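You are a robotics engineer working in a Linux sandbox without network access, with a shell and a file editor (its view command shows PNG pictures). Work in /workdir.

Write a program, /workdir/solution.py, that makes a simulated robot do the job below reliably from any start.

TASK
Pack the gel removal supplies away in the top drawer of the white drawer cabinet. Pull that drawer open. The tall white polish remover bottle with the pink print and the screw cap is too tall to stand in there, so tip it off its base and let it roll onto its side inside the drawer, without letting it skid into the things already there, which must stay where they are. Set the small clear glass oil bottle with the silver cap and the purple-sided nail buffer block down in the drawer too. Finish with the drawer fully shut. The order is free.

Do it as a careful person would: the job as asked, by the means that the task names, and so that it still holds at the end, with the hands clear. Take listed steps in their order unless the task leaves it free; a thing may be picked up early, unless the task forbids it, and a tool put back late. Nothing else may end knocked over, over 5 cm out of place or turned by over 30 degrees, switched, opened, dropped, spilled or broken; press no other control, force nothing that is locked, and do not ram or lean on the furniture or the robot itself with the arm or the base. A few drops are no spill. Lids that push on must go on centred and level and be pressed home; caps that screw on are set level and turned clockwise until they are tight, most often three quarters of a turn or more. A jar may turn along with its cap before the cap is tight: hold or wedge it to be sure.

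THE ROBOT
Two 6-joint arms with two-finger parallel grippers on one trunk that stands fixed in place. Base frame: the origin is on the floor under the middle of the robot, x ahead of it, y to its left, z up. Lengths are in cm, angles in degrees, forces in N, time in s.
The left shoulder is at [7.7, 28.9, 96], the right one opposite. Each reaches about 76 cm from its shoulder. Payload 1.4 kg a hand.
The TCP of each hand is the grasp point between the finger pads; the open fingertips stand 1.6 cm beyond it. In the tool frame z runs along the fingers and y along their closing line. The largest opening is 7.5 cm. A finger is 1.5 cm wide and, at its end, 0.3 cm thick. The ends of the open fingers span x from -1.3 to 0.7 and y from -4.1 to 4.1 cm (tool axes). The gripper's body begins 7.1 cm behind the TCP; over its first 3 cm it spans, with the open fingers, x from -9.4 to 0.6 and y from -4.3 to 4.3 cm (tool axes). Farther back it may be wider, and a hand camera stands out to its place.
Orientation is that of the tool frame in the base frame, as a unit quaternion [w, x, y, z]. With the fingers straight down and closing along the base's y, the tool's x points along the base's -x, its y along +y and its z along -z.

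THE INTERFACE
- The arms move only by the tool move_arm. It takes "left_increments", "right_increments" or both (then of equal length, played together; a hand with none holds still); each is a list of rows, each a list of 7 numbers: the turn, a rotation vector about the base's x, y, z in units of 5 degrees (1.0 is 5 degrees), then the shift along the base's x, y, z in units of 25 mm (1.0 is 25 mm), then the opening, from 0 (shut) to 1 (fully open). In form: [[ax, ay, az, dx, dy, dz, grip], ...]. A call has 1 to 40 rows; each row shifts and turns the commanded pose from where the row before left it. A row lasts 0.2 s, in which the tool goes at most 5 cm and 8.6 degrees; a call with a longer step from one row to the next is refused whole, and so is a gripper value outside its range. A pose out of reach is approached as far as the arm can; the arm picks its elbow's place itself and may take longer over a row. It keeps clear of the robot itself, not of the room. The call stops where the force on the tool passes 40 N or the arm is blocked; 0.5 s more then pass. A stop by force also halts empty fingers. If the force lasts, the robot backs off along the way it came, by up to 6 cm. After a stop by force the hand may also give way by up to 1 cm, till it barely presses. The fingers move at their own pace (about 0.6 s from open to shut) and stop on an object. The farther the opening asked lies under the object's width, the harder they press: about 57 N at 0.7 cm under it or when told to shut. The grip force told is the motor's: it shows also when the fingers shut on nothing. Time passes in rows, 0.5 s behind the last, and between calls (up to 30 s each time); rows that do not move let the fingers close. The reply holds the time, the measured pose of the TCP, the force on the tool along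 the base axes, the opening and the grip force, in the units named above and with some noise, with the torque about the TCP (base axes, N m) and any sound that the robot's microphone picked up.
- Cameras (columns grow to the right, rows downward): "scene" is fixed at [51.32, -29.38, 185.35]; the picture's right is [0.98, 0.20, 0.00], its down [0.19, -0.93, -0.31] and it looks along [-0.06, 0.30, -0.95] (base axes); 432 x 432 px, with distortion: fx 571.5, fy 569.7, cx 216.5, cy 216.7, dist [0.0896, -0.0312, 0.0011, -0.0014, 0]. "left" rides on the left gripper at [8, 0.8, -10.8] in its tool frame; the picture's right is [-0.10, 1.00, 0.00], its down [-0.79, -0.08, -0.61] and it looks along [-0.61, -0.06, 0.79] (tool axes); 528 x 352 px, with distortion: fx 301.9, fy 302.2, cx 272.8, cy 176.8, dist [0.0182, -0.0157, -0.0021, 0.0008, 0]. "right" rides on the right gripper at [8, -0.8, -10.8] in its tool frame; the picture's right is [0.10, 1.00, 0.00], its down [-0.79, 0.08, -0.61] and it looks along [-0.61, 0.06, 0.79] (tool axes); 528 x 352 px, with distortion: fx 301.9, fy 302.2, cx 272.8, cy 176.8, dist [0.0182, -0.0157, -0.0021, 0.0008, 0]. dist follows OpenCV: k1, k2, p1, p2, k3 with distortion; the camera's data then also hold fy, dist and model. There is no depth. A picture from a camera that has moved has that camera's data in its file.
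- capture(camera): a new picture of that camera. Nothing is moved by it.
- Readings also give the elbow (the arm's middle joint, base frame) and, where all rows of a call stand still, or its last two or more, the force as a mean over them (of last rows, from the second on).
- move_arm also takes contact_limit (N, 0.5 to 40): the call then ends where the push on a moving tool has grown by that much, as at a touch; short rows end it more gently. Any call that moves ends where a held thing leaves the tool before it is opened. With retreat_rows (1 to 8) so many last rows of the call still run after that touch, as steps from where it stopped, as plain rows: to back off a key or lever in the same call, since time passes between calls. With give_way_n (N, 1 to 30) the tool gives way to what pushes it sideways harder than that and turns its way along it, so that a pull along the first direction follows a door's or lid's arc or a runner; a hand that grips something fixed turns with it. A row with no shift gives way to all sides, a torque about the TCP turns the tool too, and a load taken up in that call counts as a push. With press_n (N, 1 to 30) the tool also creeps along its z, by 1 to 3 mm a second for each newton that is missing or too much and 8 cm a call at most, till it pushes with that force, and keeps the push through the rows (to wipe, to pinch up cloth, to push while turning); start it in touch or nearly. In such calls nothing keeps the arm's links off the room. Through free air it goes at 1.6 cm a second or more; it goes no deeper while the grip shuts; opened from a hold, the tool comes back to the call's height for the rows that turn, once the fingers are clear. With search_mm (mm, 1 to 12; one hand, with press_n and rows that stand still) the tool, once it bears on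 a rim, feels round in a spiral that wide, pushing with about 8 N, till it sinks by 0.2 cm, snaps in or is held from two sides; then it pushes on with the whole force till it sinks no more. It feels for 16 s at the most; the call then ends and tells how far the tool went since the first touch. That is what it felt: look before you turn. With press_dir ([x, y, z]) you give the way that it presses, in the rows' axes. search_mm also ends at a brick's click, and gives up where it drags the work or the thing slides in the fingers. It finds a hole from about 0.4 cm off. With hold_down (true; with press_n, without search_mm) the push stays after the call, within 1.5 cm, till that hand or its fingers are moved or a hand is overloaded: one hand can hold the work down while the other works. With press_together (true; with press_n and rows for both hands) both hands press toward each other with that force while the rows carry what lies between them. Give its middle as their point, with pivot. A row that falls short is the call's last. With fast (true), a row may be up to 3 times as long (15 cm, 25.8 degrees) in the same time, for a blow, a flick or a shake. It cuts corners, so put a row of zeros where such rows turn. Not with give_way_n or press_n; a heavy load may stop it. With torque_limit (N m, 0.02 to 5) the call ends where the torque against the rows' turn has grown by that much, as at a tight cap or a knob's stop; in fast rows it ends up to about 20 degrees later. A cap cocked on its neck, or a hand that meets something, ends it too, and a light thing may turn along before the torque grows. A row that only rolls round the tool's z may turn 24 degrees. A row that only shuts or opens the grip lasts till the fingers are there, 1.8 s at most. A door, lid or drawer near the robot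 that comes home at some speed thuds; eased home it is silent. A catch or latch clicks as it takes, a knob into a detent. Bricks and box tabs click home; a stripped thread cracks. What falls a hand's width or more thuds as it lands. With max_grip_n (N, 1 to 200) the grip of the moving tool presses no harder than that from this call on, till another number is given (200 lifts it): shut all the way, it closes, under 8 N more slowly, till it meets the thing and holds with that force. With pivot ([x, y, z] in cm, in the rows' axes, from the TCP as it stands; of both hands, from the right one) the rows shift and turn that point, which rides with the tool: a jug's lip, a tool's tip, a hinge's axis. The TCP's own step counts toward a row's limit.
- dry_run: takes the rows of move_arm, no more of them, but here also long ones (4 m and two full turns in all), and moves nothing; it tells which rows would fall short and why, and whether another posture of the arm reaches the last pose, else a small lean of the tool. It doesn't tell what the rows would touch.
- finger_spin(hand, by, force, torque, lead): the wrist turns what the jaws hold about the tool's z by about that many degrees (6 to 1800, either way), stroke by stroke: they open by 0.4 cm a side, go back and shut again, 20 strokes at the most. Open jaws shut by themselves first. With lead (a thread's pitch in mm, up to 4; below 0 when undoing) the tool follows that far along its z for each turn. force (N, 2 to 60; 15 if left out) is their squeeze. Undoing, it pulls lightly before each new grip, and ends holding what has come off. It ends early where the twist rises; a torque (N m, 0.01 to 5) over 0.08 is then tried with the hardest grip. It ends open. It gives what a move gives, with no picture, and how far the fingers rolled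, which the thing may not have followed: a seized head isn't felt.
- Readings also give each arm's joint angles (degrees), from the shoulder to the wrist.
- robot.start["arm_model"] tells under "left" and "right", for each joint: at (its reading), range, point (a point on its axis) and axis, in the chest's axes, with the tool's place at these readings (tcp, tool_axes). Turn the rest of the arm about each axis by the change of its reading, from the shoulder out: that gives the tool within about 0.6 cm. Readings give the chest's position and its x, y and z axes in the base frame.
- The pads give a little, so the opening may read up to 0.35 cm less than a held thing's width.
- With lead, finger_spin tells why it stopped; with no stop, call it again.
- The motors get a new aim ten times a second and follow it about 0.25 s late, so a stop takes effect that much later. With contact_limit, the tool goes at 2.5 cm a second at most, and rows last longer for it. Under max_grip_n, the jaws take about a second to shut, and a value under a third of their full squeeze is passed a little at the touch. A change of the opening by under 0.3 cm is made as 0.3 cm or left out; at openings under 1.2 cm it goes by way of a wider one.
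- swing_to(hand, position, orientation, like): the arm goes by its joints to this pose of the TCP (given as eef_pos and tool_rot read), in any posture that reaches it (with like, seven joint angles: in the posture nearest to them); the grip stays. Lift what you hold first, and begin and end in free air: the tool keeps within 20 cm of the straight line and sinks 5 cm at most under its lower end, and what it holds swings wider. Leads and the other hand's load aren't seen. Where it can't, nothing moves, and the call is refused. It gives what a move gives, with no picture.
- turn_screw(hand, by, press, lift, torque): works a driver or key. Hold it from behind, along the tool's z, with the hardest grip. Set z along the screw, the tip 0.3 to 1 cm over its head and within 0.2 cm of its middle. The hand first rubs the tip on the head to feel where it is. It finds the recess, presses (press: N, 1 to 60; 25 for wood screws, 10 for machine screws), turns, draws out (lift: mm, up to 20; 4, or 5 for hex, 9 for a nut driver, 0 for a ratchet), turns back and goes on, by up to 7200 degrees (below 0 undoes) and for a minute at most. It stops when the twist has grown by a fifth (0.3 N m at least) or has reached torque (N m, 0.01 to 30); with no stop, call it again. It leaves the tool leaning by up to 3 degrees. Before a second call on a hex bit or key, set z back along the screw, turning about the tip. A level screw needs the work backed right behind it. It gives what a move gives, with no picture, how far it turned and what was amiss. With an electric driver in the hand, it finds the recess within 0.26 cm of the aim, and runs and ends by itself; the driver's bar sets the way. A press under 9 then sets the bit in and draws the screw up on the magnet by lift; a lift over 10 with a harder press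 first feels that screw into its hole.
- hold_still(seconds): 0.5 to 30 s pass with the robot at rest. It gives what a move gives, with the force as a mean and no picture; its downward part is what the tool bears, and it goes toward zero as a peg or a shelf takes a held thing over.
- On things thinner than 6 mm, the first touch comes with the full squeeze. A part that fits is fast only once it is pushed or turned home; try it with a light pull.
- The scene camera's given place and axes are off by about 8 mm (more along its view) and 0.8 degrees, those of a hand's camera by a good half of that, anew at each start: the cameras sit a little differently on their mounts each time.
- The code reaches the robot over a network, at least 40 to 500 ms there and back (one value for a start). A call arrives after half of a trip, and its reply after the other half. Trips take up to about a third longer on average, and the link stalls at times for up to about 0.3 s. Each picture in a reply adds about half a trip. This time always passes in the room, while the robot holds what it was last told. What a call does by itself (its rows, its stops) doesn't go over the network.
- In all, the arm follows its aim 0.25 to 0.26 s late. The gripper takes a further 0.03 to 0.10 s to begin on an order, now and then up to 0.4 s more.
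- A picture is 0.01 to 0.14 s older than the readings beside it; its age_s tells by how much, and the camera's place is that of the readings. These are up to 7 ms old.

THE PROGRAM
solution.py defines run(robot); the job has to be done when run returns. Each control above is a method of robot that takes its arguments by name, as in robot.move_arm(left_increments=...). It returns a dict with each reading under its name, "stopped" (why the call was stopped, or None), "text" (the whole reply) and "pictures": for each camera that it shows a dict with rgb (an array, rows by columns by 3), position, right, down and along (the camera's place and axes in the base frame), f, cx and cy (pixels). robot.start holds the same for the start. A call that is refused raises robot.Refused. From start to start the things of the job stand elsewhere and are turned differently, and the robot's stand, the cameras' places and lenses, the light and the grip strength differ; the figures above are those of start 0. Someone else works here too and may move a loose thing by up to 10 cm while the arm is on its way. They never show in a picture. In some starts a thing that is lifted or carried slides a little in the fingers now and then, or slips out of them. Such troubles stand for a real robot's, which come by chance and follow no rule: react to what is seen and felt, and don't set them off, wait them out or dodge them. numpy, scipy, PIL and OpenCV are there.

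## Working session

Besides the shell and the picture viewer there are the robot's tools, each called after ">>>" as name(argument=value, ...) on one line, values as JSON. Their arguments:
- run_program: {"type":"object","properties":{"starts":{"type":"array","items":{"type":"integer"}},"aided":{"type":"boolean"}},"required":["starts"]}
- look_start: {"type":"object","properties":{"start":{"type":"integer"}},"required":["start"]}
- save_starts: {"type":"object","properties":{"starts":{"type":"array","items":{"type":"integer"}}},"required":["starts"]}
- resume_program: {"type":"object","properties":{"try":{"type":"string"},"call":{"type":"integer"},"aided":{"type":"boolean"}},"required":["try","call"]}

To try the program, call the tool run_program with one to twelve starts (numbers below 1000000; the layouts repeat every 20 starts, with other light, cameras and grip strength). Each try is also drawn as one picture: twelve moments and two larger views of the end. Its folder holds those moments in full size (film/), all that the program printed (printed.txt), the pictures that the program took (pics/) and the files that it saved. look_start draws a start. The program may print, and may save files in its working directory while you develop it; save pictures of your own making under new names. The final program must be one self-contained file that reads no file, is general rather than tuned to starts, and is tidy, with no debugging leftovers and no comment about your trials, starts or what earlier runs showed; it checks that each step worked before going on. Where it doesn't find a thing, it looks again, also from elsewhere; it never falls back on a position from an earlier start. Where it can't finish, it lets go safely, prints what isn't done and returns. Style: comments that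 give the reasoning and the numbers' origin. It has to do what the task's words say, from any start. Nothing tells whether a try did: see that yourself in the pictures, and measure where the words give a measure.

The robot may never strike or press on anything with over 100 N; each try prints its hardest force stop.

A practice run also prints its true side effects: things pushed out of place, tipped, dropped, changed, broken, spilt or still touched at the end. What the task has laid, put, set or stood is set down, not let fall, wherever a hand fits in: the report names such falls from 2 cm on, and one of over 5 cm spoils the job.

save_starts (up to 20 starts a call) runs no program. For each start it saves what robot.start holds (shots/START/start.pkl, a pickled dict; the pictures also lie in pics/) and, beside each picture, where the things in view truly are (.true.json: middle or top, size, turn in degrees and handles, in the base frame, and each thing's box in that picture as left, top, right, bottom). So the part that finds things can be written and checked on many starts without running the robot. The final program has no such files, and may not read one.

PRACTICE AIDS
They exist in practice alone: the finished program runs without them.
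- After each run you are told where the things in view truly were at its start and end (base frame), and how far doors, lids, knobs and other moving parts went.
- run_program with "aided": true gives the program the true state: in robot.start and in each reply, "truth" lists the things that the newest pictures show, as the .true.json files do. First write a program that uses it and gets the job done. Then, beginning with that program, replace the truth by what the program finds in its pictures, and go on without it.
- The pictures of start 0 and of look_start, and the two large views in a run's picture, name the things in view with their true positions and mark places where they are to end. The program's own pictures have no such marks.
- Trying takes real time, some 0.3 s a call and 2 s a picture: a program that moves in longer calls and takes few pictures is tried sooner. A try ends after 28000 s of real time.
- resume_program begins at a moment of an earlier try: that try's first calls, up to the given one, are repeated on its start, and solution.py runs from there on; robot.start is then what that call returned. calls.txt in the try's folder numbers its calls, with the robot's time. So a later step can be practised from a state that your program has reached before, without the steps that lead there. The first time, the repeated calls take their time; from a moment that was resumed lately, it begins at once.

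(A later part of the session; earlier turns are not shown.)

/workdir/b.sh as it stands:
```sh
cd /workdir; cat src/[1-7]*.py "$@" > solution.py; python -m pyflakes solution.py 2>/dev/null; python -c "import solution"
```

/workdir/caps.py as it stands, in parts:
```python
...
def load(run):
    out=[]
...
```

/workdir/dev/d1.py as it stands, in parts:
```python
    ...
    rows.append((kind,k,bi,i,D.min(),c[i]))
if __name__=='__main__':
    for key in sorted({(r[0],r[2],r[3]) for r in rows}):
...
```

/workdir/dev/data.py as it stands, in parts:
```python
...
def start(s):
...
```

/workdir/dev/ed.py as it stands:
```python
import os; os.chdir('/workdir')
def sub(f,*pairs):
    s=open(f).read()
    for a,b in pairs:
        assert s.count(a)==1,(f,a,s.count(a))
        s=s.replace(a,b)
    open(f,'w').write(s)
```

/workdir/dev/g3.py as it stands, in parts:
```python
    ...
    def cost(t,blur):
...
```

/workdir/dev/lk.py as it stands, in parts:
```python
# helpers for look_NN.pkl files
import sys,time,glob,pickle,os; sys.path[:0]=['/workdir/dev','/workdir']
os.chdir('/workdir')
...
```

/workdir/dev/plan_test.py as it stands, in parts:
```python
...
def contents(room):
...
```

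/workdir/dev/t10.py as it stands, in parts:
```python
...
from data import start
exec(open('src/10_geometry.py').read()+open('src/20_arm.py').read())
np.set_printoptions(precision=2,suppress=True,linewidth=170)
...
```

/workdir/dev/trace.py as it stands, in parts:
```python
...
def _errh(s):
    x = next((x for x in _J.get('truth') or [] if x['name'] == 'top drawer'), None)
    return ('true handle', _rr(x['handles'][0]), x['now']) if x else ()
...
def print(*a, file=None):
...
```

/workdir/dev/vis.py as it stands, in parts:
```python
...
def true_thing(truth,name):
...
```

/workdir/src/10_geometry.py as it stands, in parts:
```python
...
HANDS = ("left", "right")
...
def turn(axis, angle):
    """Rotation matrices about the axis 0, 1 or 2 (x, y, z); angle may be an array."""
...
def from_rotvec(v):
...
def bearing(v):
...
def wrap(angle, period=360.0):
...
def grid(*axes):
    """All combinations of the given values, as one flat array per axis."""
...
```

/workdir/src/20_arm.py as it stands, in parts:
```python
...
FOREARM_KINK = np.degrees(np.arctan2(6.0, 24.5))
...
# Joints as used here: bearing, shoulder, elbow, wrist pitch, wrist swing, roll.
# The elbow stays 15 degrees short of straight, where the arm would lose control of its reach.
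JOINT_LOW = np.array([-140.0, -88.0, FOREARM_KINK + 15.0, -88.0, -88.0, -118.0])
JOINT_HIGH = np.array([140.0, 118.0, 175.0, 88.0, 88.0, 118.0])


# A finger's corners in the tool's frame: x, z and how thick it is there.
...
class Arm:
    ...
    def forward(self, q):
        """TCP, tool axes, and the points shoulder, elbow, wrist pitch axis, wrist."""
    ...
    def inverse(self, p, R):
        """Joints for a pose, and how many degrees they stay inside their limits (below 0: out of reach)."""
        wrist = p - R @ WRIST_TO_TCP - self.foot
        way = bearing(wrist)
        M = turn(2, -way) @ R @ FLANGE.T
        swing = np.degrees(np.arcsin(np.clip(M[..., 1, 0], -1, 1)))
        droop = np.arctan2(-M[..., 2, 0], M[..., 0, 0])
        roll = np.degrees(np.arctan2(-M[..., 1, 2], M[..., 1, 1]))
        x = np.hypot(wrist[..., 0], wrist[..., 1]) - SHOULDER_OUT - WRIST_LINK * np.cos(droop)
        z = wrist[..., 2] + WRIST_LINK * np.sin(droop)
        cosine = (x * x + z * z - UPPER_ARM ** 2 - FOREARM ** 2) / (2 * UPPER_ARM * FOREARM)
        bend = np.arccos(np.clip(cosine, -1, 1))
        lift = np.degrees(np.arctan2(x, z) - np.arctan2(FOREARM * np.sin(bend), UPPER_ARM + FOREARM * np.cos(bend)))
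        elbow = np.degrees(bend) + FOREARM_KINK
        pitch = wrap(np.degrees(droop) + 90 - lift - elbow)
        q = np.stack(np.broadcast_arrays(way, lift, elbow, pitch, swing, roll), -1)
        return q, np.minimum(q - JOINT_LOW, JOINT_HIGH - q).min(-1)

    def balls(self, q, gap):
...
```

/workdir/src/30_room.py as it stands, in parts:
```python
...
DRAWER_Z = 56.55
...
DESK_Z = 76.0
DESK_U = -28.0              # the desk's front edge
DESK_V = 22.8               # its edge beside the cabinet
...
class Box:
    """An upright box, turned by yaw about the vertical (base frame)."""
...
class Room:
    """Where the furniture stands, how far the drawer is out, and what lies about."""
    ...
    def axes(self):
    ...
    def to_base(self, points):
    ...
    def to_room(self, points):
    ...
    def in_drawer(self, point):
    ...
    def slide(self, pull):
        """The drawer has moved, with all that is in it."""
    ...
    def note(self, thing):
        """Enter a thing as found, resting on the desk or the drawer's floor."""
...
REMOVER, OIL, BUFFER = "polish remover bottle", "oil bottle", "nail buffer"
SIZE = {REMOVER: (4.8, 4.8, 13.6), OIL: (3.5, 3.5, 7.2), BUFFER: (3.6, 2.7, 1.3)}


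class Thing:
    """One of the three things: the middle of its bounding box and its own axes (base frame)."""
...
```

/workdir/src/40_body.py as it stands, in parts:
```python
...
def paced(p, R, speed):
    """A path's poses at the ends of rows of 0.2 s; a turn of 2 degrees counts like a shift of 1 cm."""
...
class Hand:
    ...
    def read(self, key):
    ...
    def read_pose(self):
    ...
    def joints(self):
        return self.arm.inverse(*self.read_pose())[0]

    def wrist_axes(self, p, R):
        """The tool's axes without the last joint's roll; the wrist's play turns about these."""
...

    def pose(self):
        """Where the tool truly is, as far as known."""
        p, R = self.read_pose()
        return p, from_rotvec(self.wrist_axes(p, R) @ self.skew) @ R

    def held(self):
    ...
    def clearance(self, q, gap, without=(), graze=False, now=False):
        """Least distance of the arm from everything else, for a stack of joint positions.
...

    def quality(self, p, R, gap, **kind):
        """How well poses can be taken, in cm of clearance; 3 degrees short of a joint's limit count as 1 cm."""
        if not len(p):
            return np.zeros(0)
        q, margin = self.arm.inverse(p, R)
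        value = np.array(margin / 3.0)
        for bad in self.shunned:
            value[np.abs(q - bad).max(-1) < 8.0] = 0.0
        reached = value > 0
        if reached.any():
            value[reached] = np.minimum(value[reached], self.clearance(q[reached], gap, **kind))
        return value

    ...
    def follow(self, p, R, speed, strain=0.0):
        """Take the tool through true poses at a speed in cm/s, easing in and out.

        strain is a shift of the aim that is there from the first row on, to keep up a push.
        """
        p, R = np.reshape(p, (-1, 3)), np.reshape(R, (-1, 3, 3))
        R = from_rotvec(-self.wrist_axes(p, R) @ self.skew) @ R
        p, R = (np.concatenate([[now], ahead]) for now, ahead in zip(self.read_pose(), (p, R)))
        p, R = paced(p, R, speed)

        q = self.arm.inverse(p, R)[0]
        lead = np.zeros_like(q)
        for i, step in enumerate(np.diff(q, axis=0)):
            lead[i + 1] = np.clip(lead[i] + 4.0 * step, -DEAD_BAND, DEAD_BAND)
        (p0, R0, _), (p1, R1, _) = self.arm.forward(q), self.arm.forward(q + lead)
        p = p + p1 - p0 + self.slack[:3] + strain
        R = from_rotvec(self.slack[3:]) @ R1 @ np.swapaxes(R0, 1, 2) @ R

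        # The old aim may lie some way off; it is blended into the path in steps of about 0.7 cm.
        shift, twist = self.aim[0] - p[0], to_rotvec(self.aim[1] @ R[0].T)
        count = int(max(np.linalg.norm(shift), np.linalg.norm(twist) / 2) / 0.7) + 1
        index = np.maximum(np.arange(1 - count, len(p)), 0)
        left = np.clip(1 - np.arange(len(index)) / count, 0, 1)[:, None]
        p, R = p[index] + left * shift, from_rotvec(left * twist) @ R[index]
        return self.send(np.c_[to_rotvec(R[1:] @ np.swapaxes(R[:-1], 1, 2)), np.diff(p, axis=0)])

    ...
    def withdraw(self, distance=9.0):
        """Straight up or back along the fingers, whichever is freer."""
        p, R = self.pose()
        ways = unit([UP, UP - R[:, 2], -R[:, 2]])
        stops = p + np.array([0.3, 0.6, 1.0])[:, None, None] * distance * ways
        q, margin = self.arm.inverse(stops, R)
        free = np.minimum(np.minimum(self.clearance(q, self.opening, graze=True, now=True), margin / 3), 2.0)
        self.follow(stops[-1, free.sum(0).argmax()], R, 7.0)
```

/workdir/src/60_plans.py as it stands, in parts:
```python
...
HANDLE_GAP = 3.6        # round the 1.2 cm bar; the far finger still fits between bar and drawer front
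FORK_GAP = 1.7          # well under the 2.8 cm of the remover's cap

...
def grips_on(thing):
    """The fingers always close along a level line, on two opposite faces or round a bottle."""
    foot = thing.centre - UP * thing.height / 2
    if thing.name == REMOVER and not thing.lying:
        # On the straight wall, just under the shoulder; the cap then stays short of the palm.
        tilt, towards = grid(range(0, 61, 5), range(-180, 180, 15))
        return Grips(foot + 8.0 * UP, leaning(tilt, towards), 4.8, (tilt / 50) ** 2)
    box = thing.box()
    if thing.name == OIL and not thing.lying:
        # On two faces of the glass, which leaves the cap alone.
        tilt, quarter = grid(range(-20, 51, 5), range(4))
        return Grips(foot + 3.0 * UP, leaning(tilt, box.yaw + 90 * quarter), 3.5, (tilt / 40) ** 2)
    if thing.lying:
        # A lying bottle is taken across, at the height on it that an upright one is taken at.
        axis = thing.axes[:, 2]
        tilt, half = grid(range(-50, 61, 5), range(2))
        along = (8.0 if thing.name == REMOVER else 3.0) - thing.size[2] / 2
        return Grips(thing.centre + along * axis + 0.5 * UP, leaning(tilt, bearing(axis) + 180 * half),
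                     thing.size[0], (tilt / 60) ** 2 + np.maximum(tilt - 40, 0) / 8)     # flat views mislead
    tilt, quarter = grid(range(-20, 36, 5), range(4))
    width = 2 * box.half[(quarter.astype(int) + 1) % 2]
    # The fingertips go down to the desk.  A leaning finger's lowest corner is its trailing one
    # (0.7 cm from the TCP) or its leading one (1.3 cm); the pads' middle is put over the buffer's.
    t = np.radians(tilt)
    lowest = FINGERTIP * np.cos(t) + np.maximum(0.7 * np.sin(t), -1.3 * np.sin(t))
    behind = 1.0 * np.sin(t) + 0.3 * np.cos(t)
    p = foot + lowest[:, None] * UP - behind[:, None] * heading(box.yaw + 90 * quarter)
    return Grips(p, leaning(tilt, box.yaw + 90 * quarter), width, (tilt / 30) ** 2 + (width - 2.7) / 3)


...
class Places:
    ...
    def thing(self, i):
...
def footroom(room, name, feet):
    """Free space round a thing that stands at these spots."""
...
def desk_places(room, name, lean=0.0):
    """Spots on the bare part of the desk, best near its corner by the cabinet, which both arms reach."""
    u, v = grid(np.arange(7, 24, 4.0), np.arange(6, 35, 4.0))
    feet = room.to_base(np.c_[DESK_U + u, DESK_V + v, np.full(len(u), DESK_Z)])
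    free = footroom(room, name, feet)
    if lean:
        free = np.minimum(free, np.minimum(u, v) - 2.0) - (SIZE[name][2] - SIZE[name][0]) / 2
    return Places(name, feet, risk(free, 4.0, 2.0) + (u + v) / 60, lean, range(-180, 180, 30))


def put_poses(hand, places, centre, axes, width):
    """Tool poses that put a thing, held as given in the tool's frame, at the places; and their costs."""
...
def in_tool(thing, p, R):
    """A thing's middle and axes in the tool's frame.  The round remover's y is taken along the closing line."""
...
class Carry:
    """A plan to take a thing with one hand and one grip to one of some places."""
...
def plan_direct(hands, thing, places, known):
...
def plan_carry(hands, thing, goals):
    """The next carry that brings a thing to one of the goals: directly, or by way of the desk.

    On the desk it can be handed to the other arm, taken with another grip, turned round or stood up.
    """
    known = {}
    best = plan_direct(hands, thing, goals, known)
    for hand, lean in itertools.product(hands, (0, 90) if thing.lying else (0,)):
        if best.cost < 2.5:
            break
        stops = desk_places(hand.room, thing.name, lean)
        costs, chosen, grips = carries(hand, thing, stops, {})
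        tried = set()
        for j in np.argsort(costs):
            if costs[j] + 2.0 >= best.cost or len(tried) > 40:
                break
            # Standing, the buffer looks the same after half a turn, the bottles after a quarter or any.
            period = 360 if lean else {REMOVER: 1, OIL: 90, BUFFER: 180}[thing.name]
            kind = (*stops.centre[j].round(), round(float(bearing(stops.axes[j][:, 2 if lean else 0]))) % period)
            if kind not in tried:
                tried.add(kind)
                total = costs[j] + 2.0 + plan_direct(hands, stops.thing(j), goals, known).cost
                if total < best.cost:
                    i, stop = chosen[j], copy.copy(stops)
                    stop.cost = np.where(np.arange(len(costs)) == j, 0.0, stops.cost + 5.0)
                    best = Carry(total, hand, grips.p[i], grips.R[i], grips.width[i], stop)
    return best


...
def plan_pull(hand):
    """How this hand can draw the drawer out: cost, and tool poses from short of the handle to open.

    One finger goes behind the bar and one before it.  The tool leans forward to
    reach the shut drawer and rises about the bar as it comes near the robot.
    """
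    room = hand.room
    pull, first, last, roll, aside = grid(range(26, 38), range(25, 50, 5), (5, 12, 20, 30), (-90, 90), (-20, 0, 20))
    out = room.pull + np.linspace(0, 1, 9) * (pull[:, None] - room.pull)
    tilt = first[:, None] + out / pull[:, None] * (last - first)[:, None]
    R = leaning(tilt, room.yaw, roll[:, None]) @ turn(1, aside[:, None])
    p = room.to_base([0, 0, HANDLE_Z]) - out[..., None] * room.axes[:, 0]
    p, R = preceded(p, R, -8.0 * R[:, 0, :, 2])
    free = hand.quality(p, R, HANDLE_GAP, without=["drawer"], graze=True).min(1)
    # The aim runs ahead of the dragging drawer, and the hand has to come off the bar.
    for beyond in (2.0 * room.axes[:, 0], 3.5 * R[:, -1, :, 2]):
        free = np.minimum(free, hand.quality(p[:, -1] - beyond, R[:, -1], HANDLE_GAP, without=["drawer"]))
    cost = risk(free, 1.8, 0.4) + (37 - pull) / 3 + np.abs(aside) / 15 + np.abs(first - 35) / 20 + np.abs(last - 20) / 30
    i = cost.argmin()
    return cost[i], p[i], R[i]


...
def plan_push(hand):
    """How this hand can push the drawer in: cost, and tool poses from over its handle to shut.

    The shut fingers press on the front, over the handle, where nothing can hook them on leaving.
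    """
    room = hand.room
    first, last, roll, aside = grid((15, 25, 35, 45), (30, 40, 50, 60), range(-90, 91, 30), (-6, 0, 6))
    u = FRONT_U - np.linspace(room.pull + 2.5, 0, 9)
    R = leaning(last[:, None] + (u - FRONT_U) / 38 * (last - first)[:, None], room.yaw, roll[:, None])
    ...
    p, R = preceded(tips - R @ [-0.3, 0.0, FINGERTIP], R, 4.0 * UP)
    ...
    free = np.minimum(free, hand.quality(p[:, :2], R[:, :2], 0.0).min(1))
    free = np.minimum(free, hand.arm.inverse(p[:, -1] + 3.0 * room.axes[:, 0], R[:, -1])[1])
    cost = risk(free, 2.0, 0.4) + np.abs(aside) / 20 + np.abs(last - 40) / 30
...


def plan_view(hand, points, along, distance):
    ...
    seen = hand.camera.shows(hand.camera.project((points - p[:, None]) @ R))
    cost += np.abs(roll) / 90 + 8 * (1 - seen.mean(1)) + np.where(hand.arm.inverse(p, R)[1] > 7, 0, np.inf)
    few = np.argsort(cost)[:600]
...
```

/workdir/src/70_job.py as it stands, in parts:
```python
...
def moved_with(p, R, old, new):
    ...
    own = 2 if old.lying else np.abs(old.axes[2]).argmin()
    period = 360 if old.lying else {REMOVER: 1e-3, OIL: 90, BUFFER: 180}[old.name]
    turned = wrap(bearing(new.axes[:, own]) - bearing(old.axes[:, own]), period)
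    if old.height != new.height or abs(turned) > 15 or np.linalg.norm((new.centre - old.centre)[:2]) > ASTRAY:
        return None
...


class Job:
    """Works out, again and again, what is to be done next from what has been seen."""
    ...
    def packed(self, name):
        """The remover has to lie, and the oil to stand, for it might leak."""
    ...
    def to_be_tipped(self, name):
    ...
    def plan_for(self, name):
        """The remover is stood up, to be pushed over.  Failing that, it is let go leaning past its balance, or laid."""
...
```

```bash
cd /workdir && cat > /tmp/p3.py <<'E'
import sys; sys.path.insert(0,'/workdir/dev')
from ed import sub
sub('src/20_arm.py',
('''# The elbow stays 15 degrees short of straight, where the arm would lose control of its reach.
JOINT_LOW = np.array([-140.0, -88.0, FOREARM_KINK + 15.0, -88.0, -88.0, -118.0])
JOINT_HIGH = np.array([140.0, 118.0, 175.0, 88.0, 88.0, 118.0])

''','''# They stay 3 degrees or more inside their ranges.  The elbow stays bent, which leaves 0.8 cm of reach
# in hand: a straight arm can't be steered along its length, and reads forces far too high.
LEAST_BEND = 20.0
JOINT_LOW = np.array([-140.0, -87.0, FOREARM_KINK + LEAST_BEND, -87.0, -87.0, -117.0])
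JOINT_HIGH = np.array([140.0, 117.0, 175.0, 87.0, 87.0, 117.0])
'''),
('''        """Joints for a pose, and how many degrees they stay inside their limits (below 0: out of reach)."""''',
 '''        """The joints that come nearest to a pose, and how many degrees they have to spare (0: out of reach)."""'''),
('''np.arccos(np.clip(cosine, -1, 1))''','''np.arccos(np.clip(cosine, -1, np.cos(np.radians(LEAST_BEND))))'''),
('''        q = np.stack(np.broadcast_arrays(way, lift, elbow, pitch, swing, roll), -1)
        return q, np.minimum(q - JOINT_LOW, JOINT_HIGH - q).min(-1)
''','''        q = np.clip(np.stack(np.broadcast_arrays(way, lift, elbow, pitch, swing, roll), -1), JOINT_LOW, JOINT_HIGH)
        return q, np.minimum(q - JOINT_LOW, JOINT_HIGH - q).min(-1).round(6)
'''))
sub('src/40_body.py',
('''        return self.arm.inverse(*self.read_pose())[0]
''','''        return self.arm.inverse(*self.pose())[0]
'''),
('''    def pose(self):
        """Where the tool truly is, as far as known."""
        p, R = self.read_pose()
        return p, from_rotvec(self.wrist_axes(p, R) @ self.skew) @ R
''','''    def skewed(self, p, R, sign):
        """The true pose that goes with a read one (sign 1), or the read pose for a true one (sign -1)."""
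        wrist = self.wrist_axes(p, R)
        return p, wrist @ from_rotvec(sign * self.skew) @ np.swapaxes(wrist, -1, -2) @ R

    def pose(self):
        """Where the tool truly is, as far as known."""
        return self.skewed(*self.read_pose(), 1)
'''),
('''    def quality(self, p, R, gap, **kind):''','''    def margin(self, p, R):
        """How many degrees the joints have to spare when the tool is truly at these poses."""
        return np.minimum(self.arm.inverse(p, R)[1], self.arm.inverse(*self.skewed(p, R, -1))[1])

    def quality(self, p, R, gap, **kind):'''),
('''        q, margin = self.arm.inverse(p, R)
        value = np.array(margin / 3.0)
''','''        q, value = self.arm.inverse(p, R)[0], self.margin(p, R) / 3.0
'''),
('''        p, R = np.reshape(p, (-1, 3)), np.reshape(R, (-1, 3, 3))
        R = from_rotvec(-self.wrist_axes(p, R) @ self.skew) @ R
''','''        p, R = self.skewed(np.reshape(p, (-1, 3)), np.reshape(R, (-1, 3, 3)), -1)
'''),
('''        p, R = paced(p, R, speed)

        q = self.arm.inverse(p, R)[0]
''','''        q = self.arm.inverse(*paced(p, R, speed))[0]
'''),
('''        (p0, R0, _), (p1, R1, _) = self.arm.forward(q), self.arm.forward(q + lead)
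        p = p + p1 - p0 + self.slack[:3] + strain
        R = from_rotvec(self.slack[3:]) @ R1 @ np.swapaxes(R0, 1, 2) @ R
''','''        p, R, _ = self.arm.forward(q + lead)
        p, R = p + self.slack[:3] + strain, from_rotvec(self.slack[3:]) @ R
'''),
('''        q, margin = self.arm.inverse(stops, R)
        free = np.minimum(np.minimum(self.clearance(q, self.opening, graze=True, now=True), margin / 3), 2.0)
''','''        free = self.clearance(self.arm.inverse(stops, R)[0], self.opening, graze=True, now=True)
        free = np.minimum(np.minimum(free, self.margin(stops, R) / 3), 2.0)
'''))
sub('src/60_plans.py',
("hand.arm.inverse(p[:, -1] + 3.0 * room.axes[:, 0], R[:, -1])[1])","hand.margin(p[:, -1] + 3.0 * room.axes[:, 0], R[:, -1]))"),
("np.where(hand.arm.inverse(p, R)[1] > 7, 0, np.inf)","np.where(hand.margin(p, R) > 7, 0, np.inf)"),
("range(25, 50, 5), (5, 12","range(25, 60, 5), (5, 12"))
E
python /tmp/p3.py && sh b.sh dev/trace.py; python - <<'E'
import pickle
s=pickle.load(open('/workdir/shots/0/start.pkl','rb')); print(s['arm_model']['left']['range'])
E
ls dev/*.py | tr '\n' ' '; sed -n 1,40p dev/m4.py
```

```text
[[-148.0, 173.0], [-88.0, 118.0], [0.0, 0.0], [2.0, 175.0], [-88.0, 88.0], [2.0, 178.0], [-118.0, 118.0]]
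dev/aided1.py dev/aided2.py dev/build.py dev/c1.py dev/c2.py dev/cam.py dev/d1.py dev/d2.py dev/d3.py dev/d4.py dev/d5.py dev/data.py dev/e1.py dev/e10.py dev/e2.py dev/e3.py dev/e4.py dev/e5.py dev/e6.py dev/e7.py dev/e8.py dev/e9.py dev/ed.py dev/f1.py dev/f2.py dev/f3.py dev/f4.py dev/f5.py dev/f6.py dev/f7.py dev/g1.py dev/g2.py dev/g3.py dev/h1.py dev/h2.py dev/h3.py dev/h4.py dev/h5.py dev/h6.py dev/h7.py dev/h8.py dev/in_fingers.py dev/kin.py dev/lk.py dev/m1.py dev/m2.py dev/m3.py dev/m4.py dev/mot.py dev/n1.py dev/n2.py dev/old_fit.py dev/p15.py dev/plan_test.py dev/pt2.py dev/res.py dev/t1.py dev/t10.py dev/t11.py dev/t12.py dev/t2.py dev/t3.py dev/t4.py dev/t5.py dev/t6.py dev/t7.py dev/t8.py dev/t9.py dev/trace.py dev/v1.py dev/v2.py dev/v3.py dev/v4.py dev/v5.py dev/vis.py import sys; sys.path[:0]=['dev','.']
from vis import *
ims=[];lab=[]
for run in sys.argv[2].split(','):
    C=L(run)
    for tag in sys.argv[1].split(','):
        c=next((c for c in C if c['tag']==tag),None)
        if c: ims.append(bgr(View(c['pic']))); lab.append(run[4:]+' '+tag)
mont(ims,int(sys.argv[3]),'view/a.png',float(sys.argv[4]),lab)
```

```bash
cd /workdir && python - <<'E'
import sys; sys.path.insert(0,'/workdir/dev')
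from ed import sub
sub('src/20_arm.py',("They stay 3 degrees or more inside","They stay 2 degrees or more inside"),
("[-140.0, -87.0, FOREARM_KINK + LEAST_BEND, -87.0, -87.0, -117.0]","[-140.0, -86.0, FOREARM_KINK + LEAST_BEND, -86.0, -86.0, -116.0]"),
("[140.0, 117.0, 175.0, 87.0, 87.0, 117.0]","[140.0, 116.0, 173.0, 86.0, 86.0, 116.0]"))
E
sh b.sh dev/trace.py; ls shots/15 shots/15/pics; grep -h "skew" runs/025_start22/log.txt | head -2; grep -h -m2 "seen" runs/025_*/log.txt | cut -c1-70 | head -18
cat > dev/pt3.py <<'E'
# offline: plan the whole job in every layout, with random skews
from lk import *
exec(open('src/70_job.py').read())
import json
from multiprocessing import Pool
def setup(n,seed):
    s=pickle.load(open(f'shots/{n}/start.pkl','rb')); rng=np.random.default_rng(seed*100+n)
    j=Job(type('R',(),{'start':s})())
    T=[]
    for f in glob.glob(f'shots/{n}/pics/*.true.json'):
        x=json.load(open(f)); T+=x if isinstance(x,list) else next(v for v in x.values() if isinstance(v,list))
    d=next(x for x in T if x['name']=='top drawer')
    room=Room(np.array(d['handles'][0][:2])+rng.normal(size=2)*.6*bool(seed),bearing(-np.array(d['axis'])))
    j.room=room
    for h in j.hands: h.room=room; h.skew=rng.normal(size=3)*2*bool(seed)
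    for name in SIZE:
        t=true_thing(T,name)
        if t: room.note(t)
    return j,rng
def one(a):
    n,seed=a; j,rng=setup(n,seed); room=j.room; out=[]
    def best(plan):
        P=[plan(h) for h in j.hands]; i=np.argmin([x[0] for x in P]); return P[i],HANDS[i][0]
    (c,p,R),h=best(plan_pull); room.slide(-room.to_room(p[-1])[0]-.5); out.append('pull %s %.1f c%.1f t%.0f'%(h,room.pull,c,np.degrees(np.arccos(-R[0,2,2]))))
    for u,v,a,b in (17.3,-6.3,4.4,3.4),(13.4,3.9,4.2,10.3),(12.3,-6.3,3.4,4.3):
        room.contents.append(Box(room.to_base([u-room.pull,v,DRAWER_Z+1.75]),(a,b,3.5),room.yaw))
    j.opened=True
    for _ in range(10):
        todo=[x for x in room.things if not j.packed(x)]
        if not todo: break
        if j.to_be_tipped(REMOVER):
            (c,p,R),h=best(plan_tip); out.append('tip %s c%.1f'%(h,c)); t=room.things[REMOVER]
            room.note(Thing(REMOVER,t.centre+8*room.axes[:,0]+rng.uniform(-3,3)*room.axes[:,1],room.axes@turn(1,90))); continue
        names=[x for x in todo if x==REMOVER] or todo
        P={x:j.plan_for(x) for x in names}; name=min(names,key=lambda x:P[x].cost+(x==OIL)); c=P[name]
        if not c.hand: out.append(name[:3]+' NONE'); break
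        ce,ax=in_tool(room.things.pop(name),c.p,c.R); p,R,cost=put_poses(c.hand,c.places,ce,ax,c.width); t=c.places.thing(cost.argmin()); room.note(t)
        if room.in_drawer(t.centre): j.set_down.add(name)
        out.append('%s %s%s c%.1f'%(name[:3],c.hand.name[0],'' if room.in_drawer(t.centre) else '>desk',c.cost)+(' lean%d'%c.places.lean if c.places.lean else ''))
    (c,p,R),h=best(plan_push); out.append('push %s c%.1f'%(h,c))
    return '%d/%d '%(n,seed)+' | '.join(out)
if __name__=='__main__':
    with Pool(2) as P:
        for r in P.imap(one,[(n,s) for n in eval(sys.argv[1]) for s in eval(sys.argv[2])]): print(r,flush=True)
E
OMP_NUM_THREADS=1 OPENBLAS_NUM_THREADS=1 timeout 550 python dev/pt3.py "range(20)" "[1,2]"
```

```text
shots/15:
pics
start.pkl

shots/15/pics:
000_left.json
000_left.png
000_left.true.json
000_right.json
000_right.png
000_right.true.json
000_scene.json
000_scene.png
000_scene.true.json
9   seen 0.39 [-0.16 -2.83  0.63] [-0.25 -0.69  0.87] pull -0.0 true h
22   seen 0.43 [1.25 1.39 0.37] [-0.23 -1.31  0.52] pull -0.0 true han
8   seen 0.45 [-0.48 -1.17 -0.39] [ 2.23  0.95 -2.59] pull -0.0 true h
23   seen 0.46 [0.73 2.94 1.36] [ 0.44 -2.48  1.79] pull 0.0 true hand
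9   seen 0.54 [-0.4  -1.61  0.43] [ 0.4  -0.5  -0.18] pull -0.0 true h
21   seen 0.46 [-1.28  1.12 -1.71] [ 0.1   3.62 -0.51] pull 0.0 true h
8   seen 0.46 [-1.01  0.76 -0.98] [1.31 1.8  1.98] pull 0.0 true handl
22   seen 0.47 [-0.45 -1.01 -1.67] [ 0.05  2.8  -0.84] pull -0.0 true 
8   seen 0.46 [-0.98 -1.08 -0.26] [-0.63  1.3  -0.04] pull -0.0 true h
22   seen 0.47 [0.54 2.09 0.21] [ 0.77 -0.82  2.09] pull 0.0 true hand
7   seen 0.55 [ 0.44 -1.72 -0.25] [ 2.19 -0.18 -1.04] pull 0.0 true ha
20   seen 0.48 [-0.83  1.18 -1.59] [-0.25  2.04  3.15] pull 0.0 true h
8   seen 0.43 [-0.27 -2.14 -0.16] [-2.84  0.41  1.64] pull 0.0 true ha
20   seen 0.44 [0.8  2.07 0.22] [ 2.07 -0.29 -0.18] pull 0.0 true hand
8   seen 0.47 [ 1.05 -3.37  1.13] [-0.46 -1.76  2.03] pull -0.0 true h
23   seen 0.45 [-0.29  1.88 -1.78] [-2.75  3.61  3.22] pull 0.0 true h
8   seen 0.44 [ 0.58 -1.61  0.82] [-0.1  -0.95  1.  ] pull 0.0 true ha
20   seen 0.42 [1.44 1.14 0.64] [ 1.2  -1.74 -0.89] pull -0.0 true han
0/1 pull r 36.5 c0.5 t35 | pol l c0.5 | tip r c0.1 | nai l>desk c3.0 | nai r c0.4 | oil l>desk c2.9 | oil r c0.7 | push r c0.1
0/2 pull r 36.5 c0.5 t35 | pol l c0.6 | tip r c0.1 | nai l>desk c3.0 | nai r c0.4 | oil l>desk c2.9 | oil r c0.7 | push r c0.4
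1/1 pull r 36.5 c0.5 t35 | pol l c0.6 | tip r c0.1 | nai l>desk c2.7 | nai r c0.4 | oil l>desk c2.5 | oil r c0.2 | push r c0.1
1/2 pull r 36.5 c0.4 t35 | pol l c0.8 | tip r c0.1 | nai l>desk c2.9 | nai r c0.7 | oil l>desk c2.6 | oil r c0.4 | push r c0.1
2/1 pull r 36.5 c0.5 t35 | pol l c0.4 | tip l c0.1 | nai r c2.2 | oil l c2.5 | push r c0.5
2/2 pull r 36.5 c0.4 t35 | pol l c0.5 | tip l c0.1 | nai r c2.3 | oil l>desk c4.3 | oil r c2.1 | push r c0.4
3/1 pull r 32.5 c1.9 t35 | pol l c2.2 | tip l c0.0 | oil l c2.3 | nai l>desk c6.1 | nai r c3.9 | push r c0.4
3/2 pull r 31.5 c2.2 t35 | pol l c2.7 | tip l c0.0 | oil l c1.9 | nai l>desk c4.7 | nai r c2.5 | push r c0.1
4/1 pull r 36.5 c0.5 t35 | pol l c0.4 | tip l c0.1 | nai l>desk c3.5 | nai r c1.0 | oil l>desk c3.2 | oil r c1.0 | push r c0.4
4/2 pull r 36.5 c0.8 t40 | pol l c0.4 | tip l c0.1 | nai l>desk c3.7 | nai r c1.2 | oil l>desk c3.0 | oil r c0.8 | push r c0.4
5/1 pull r 36.5 c1.0 t45 | pol l c0.2 | tip l c0.1 | oil l c2.2 | nai NONE | push r c0.6
5/2 pull r 36.5 c1.0 t45 | pol l c0.2 | tip l c0.1 | oil l c2.2 | nai l c6.6 | push r c0.7
6/1 pull r 36.5 c0.5 t35 | pol l c0.4 | tip l c0.1 | nai l>desk c3.2 | nai r c1.0 | oil l>desk c3.2 | oil r c1.0 | push r c0.5
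6/2 pull r 36.5 c0.8 t40 | pol l c0.4 | tip l c0.1 | nai l>desk c3.7 | nai r c1.5 | oil l>desk c3.3 | oil r c1.1 | push r c0.5
7/1 pull r 36.5 c0.8 t40 | pol l c0.3 | tip l c0.1 | oil l>desk c3.3 | oil r c1.0 | nai l c7.1 | push r c0.5
7/2 pull r 36.5 c1.0 t45 | pol l c0.3 | tip l c0.1 | oil l c2.2 | nai NONE | push r c0.5
8/1 pull r 36.5 c0.8 t45 | pol l c0.5 | tip r c0.1 | oil l>desk c3.2 | oil r c1.0 | nai l>desk c5.8 | nai r c3.5 | push r c0.7
8/2 pull r 36.5 c0.5 t35 | pol l c0.4 | tip l c0.1 | oil l>desk c2.8 | oil r c0.6 | nai l>desk c5.0 | nai r c2.8 | push r c0.4
9/1 pull r 36.5 c1.1 t45 | pol l c0.3 | tip l c0.1 | nai l c3.7 | oil l>desk c4.2 | oil r c2.0 | push r c0.8
9/2 pull r 36.5 c1.0 t45 | pol l c0.3 | tip l c0.1 | oil l>desk c3.3 | oil r c1.0 | nai l c7.2 | push r c0.7
10/1 pull r 36.5 c0.5 t35 | pol r c0.5 | tip r c0.1 | nai l>desk c2.7 | nai r c0.4 | oil l>desk c2.9 | oil r c0.7 | push r c0.4
10/2 pull r 36.5 c0.5 t35 | pol r c0.5 | tip r c0.1 | nai l>desk c2.7 | nai r c0.4 | oil l>desk c2.5 | oil r c0.3 | push r c0.1
11/1 pull r 36.5 c0.2 t35 | pol l>desk c2.8 | pol r c0.3 | tip r c0.1 | nai l>desk c2.8 | nai r c0.4 | oil l>desk c3.2 | oil r c0.9 | push r c0.7
11/2 pull r 36.5 c0.3 t35 | pol l>desk c2.7 | pol r c0.3 | tip r c0.1 | nai l>desk c2.7 | nai r c0.2 | oil l>desk c3.2 | oil r c0.9 | push r c0.4
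12/1 pull r 36.5 c0.5 t35 | pol l c0.5 | tip r c0.1 | nai l>desk c2.9 | nai r c0.7 | oil l>desk c2.9 | oil r c0.7 | push r c0.1
12/2 pull r 36.5 c0.5 t35 | pol l c0.6 | tip r c0.1 | nai l>desk c2.7 | nai r c0.4 | oil l>desk c2.9 | oil r c0.7 | push r c0.1
13/1 pull r 36.5 c1.3 t50 | pol l c0.4 | tip l c0.1 | oil l>desk c4.5 | oil l>desk c4.5 | oil r c2.2 | nai NONE | push r c0.8
13/2 pull r 36.5 c0.8 t40 | pol l c0.3 | tip l c0.1 | oil l>desk c3.3 | oil r c1.1 | nai l c5.7 | push r c0.5
14/1 pull r 36.5 c0.8 t40 | pol l c0.2 | tip r c0.1 | oil l c0.8 | nai NONE | push r c0.7
14/2 pull r 36.5 c1.3 t50 | pol l c0.3 | tip r c0.1 | nai l c3.8 | oil l>desk c4.2 | oil r c2.0 | push r c0.8
15/1 pull l 36.5 c0.0 t35 | pol l>desk c5.7 lean90 | pol l c1.5 | tip l c0.1 | nai l c0.4 | oil l c0.4 | push l c0.1
15/2 pull l 36.5 c0.0 t35 | pol l>desk c5.7 lean90 | pol l c1.5 | tip l c0.1 | nai l c0.4 | oil l c0.9 | push l c0.1
16/1 pull r 36.5 c0.8 t40 | pol l c0.3 | tip l c0.1 | oil l c3.3 | nai l>desk c9.5 | nai r c7.2 | push r c0.7
16/2 pull r 36.5 c1.3 t50 | pol l c0.2 | tip r c0.1 | oil l c3.3 | nai l c4.8 | push r c0.8
17/1 pull r 36.5 c0.5 t35 | pol l c0.5 | tip r c0.1 | nai l>desk c2.9 | nai r c0.5 | oil l>desk c2.9 | oil r c0.7 | push r c0.4
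17/2 pull r 36.5 c0.5 t35 | pol l c0.6 | tip r c0.1 | nai l>desk c2.8 | nai r c0.4 | oil l>desk c2.6 | oil r c0.4 | push r c0.1
18/1 pull r 36.5 c0.5 t35 | pol l c0.6 | tip r c0.1 | nai l>desk c2.8 | nai r c0.6 | oil l>desk c2.9 | oil r c0.7 | push r c0.4
18/2 pull r 36.5 c0.5 t35 | pol l c0.6 | tip r c0.1 | nai l>desk c2.7 | nai r c0.4 | oil l>desk c2.9 | oil r c0.7 | push r c0.4
19/1 pull r 36.5 c0.5 t35 | pol l c0.5 | tip r c0.1 | nai r c1.0 | oil l>desk c3.1 | oil r c0.9 | push r c0.4
19/2 pull r 36.5 c0.5 t35 | pol l c0.5 | tip r c0.1 | nai r c1.0 | oil l>desk c3.1 | oil r c0.9 | push r c0.1
```

```bash
cd /workdir && cat > /tmp/p4.py <<'E'
import sys; sys.path.insert(0,'/workdir/dev')
from ed import sub
sub('src/60_plans.py',
("tilt, quarter = grid(range(-20, 36, 5), range(4))","tilt, quarter = grid(range(-20, 46, 5), range(4))"),
('''    u, v = grid(np.arange(7, 24, 4.0), np.arange(6, 35, 4.0))
    feet = room.to_base(np.c_[DESK_U + u, DESK_V + v, np.full(len(u), DESK_Z)])
    free = footroom(room, name, feet)
    if lean:
        free = np.minimum(free, np.minimum(u, v) - 2.0) - (SIZE[name][2] - SIZE[name][0]) / 2
''','''    u, v = grid((4.5, 6.5, 9, 12, 16, 20, 24), (5, 6.5, 9, 12, 16, 20, 25, 30, 35))
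    feet = room.to_base(np.c_[DESK_U + u, DESK_V + v, np.full(len(u), DESK_Z)])
    # A tall thing keeps farther from the edges than a flat one, which can't topple off.
    free = np.minimum(footroom(room, name, feet), np.minimum(u, v) - (1.0 if name == BUFFER else 2.7))
    if lean:
        free -= (SIZE[name][2] - SIZE[name][0]) / 2
'''),
('''        tried = set()
        for j in np.argsort(costs):
            if costs[j] + 2.0 >= best.cost or len(tried) > 40:
                break
            # Standing, the buffer looks the same after half a turn, the bottles after a quarter or any.
            period = 360 if lean else {REMOVER: 1, OIL: 90, BUFFER: 180}[thing.name]
            kind = (*stops.centre[j].round(), round(float(bearing(stops.axes[j][:, 2 if lean else 0]))) % period)
            if kind not in tried:
                tried.add(kind)
                total = costs[j] + 2.0 + plan_direct(hands, stops.thing(j), goals, known).cost
                if total < best.cost:
                    i, stop = chosen[j], copy.copy(stops)
                    stop.cost = np.where(np.arange(len(costs)) == j, 0.0, stops.cost + 5.0)
                    best = Carry(total, hand, grips.p[i], grips.R[i], grips.width[i], stop)
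    return best
''','''        ways = bearing(stops.axes[:, :, 2 if lean else 0]).round() % (360 if lean else SYMMETRY[thing.name])
        looks = np.c_[stops.centre, ways]
        for _ in range(150):
            if not costs.size or costs.min() + RELAY >= best.cost:
                break
            j = costs.argmin()
            alike = np.abs(looks - looks[j]).max(1) < 0.1
            total = costs[j] + RELAY + plan_direct(hands, stops.thing(j), goals, known).cost
            if total < best.cost:
                i, stop = chosen[j], copy.copy(stops)
                stop.cost = np.where(alike, 0.0, stops.cost + 5.0)
                best = Carry(total, hand, grips.p[i], grips.R[i], grips.width[i], stop)
            costs[alike] = np.inf
    return best
'''),
('''        if best.cost < 2.5:
''','''        if best.cost < RELAY + 0.5:
'''),
('''FORK_GAP = 1.7 ''','''RELAY = 2.0             # the cost of setting a thing down on the way
FORK_GAP = 1.7 '''))
sub('src/30_room.py',('''BUFFER: (3.6, 2.7, 1.3)}
''','''BUFFER: (3.6, 2.7, 1.3)}
SYMMETRY = {REMOVER: 1, OIL: 90, BUFFER: 180}       # standing, it looks the same after so many degrees
'''))
sub('src/70_job.py',('''    period = 360 if old.lying else {REMOVER: 1e-3, OIL: 90, BUFFER: 180}[old.name]
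    turned = wrap(bearing(new.axes[:, own]) - bearing(old.axes[:, own]), period)
''','''    turned = wrap(bearing(new.axes[:, own]) - bearing(old.axes[:, own]), 360 if old.lying else SYMMETRY[old.name])
'''))
E
python /tmp/p4.py; sh b.sh dev/trace.py; time OMP_NUM_THREADS=1 OPENBLAS_NUM_THREADS=1 timeout 570 python dev/pt3.py "[2,3,5,7,8,9,13,14,15,16]" "[1,2,3]"
```

```text
2/1 pull r 36.5 c0.5 t35 | pol l c0.4 | tip l c0.1 | nai r c2.2 | oil l c2.5 | push r c0.5
2/2 pull r 36.5 c0.4 t35 | pol l c0.5 | tip l c0.1 | nai r c2.3 | oil l>desk c4.3 | oil r c2.1 | push r c0.4
2/3 pull r 36.5 c0.5 t35 | pol l c0.4 | tip r c0.1 | nai r c2.2 | oil l>desk c2.8 | oil r c0.6 | push r c0.4
3/1 pull r 32.5 c1.9 t35 | pol l c2.2 | tip l c0.0 | oil l c2.3 | nai l>desk c4.7 | nai r c2.5 | push r c0.4
3/2 pull r 31.5 c2.2 t35 | pol l c2.7 | tip l c0.0 | oil l c1.9 | nai l>desk c4.7 | nai r c2.5 | push r c0.1
3/3 pull r 31.5 c2.2 t35 | pol l c2.7 | tip l c0.0 | nai l>desk c3.6 | nai r c1.4 | oil l>desk c8.3 | oil r c6.1 | push r c0.1
5/1 pull r 36.5 c1.0 t45 | pol l c0.2 | tip l c0.1 | oil l c2.2 | nai l>desk c5.0 | nai r c2.6 | push r c0.6
5/2 pull r 36.5 c1.0 t45 | pol l c0.2 | tip l c0.1 | oil l c2.2 | nai l c6.6 | push r c0.7
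5/3 pull r 36.5 c1.5 t55 | pol l c0.3 | tip l c0.1 | oil l c3.9 | nai l>desk c4.3 | nai r c1.9 | push r c0.8
7/1 pull r 36.5 c0.8 t40 | pol l c0.3 | tip l c0.1 | nai l>desk c3.8 | nai r c1.5 | oil l c3.9 | push r c0.5
7/2 pull r 36.5 c1.0 t45 | pol l c0.3 | tip l c0.1 | oil l c2.2 | nai l>desk c5.7 | nai r c3.5 | push r c0.5
7/3 pull r 36.5 c1.0 t45 | pol l c0.2 | tip r c0.1 | nai l>desk c3.8 | nai r c1.5 | oil l c2.9 | push r c0.7
8/1 pull r 36.5 c0.8 t45 | pol l c0.5 | tip r c0.1 | oil l>desk c3.3 | oil r c1.0 | nai l>desk c4.0 | nai r c1.6 | push r c0.7
8/2 pull r 36.5 c0.5 t35 | pol l c0.4 | tip l c0.1 | oil l>desk c2.8 | oil r c0.6 | nai l>desk c4.2 | nai r c2.0 | push r c0.4
8/3 pull r 36.5 c0.5 t35 | pol l c0.4 | tip l c0.1 | oil l>desk c3.0 | oil r c0.8 | nai l>desk c4.6 | nai r c2.2 | push r c0.4
9/1 pull r 36.5 c1.1 t45 | pol l c0.3 | tip l c0.1 | nai l c3.7 | oil l>desk c4.2 | oil r c2.0 | push r c0.8
9/2 pull r 36.5 c1.0 t45 | pol l c0.3 | tip l c0.1 | nai l>desk c3.7 | nai r c1.5 | oil l c3.8 | push r c0.7
9/3 pull r 36.5 c1.0 t40 | pol l c0.3 | tip l c0.1 | nai l c1.7 | oil l>desk c3.3 | oil r c1.0 | push r c0.7
13/1 pull r 36.5 c1.3 t50 | pol l c0.4 | tip l c0.1 | nai l>desk c4.0 | nai r c1.5 | oil l c4.5 | push r c0.8
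13/2 pull r 36.5 c0.8 t40 | pol l c0.3 | tip l c0.1 | nai l>desk c3.7 | nai r c1.5 | oil l c3.9 | push r c0.5
13/3 pull r 36.5 c1.0 t45 | pol l c0.2 | tip l c0.1 | nai l>desk c4.0 | nai r c1.5 | oil l c3.9 | push r c0.7
14/1 pull r 36.5 c0.8 t40 | pol l c0.2 | tip r c0.1 | oil l c0.8 | nai l>desk c4.1 | nai r c1.9 | push r c0.7
14/2 pull r 36.5 c1.3 t50 | pol l c0.3 | tip r c0.1 | nai l c3.8 | oil l>desk c4.2 | oil r c2.0 | push r c0.8
14/3 pull r 36.5 c0.8 t40 | pol l c0.2 | tip r c0.1 | oil l c0.8 | nai l>desk c3.9 | nai r c1.5 | push r c0.7
15/1 pull l 36.5 c0.0 t35 | pol l>desk c6.5 lean90 | pol l c1.5 | tip l c0.1 | nai l c0.4 | oil l c0.4 | push l c0.1
15/2 pull l 36.5 c0.0 t35 | pol l>desk c6.3 lean90 | pol l c1.5 | tip l c0.1 | nai l c0.4 | oil l c0.9 | push l c0.1
15/3 pull l 36.5 c0.0 t35 | pol l>desk c5.9 lean90 | pol l c1.5 | tip l c0.1 | nai l c0.3 | oil l c0.9 | push l c0.1
16/1 pull r 36.5 c0.8 t40 | pol l c0.3 | tip l c0.1 | nai l>desk c3.7 | nai r c1.5 | oil l c3.3 | push r c0.7
16/2 pull r 36.5 c1.3 t50 | pol l c0.2 | tip r c0.1 | nai l>desk c4.0 | nai r c1.5 | oil l c3.9 | push r c0.8
16/3 pull r 35.5 c1.1 t40 | pol l c0.2 | tip r c0.1 | oil l c2.2 | nai l>desk c6.1 | nai r c3.7 | push r c0.7
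real	4m33.091s
user	8m42.982s
sys	0m2.007s
```

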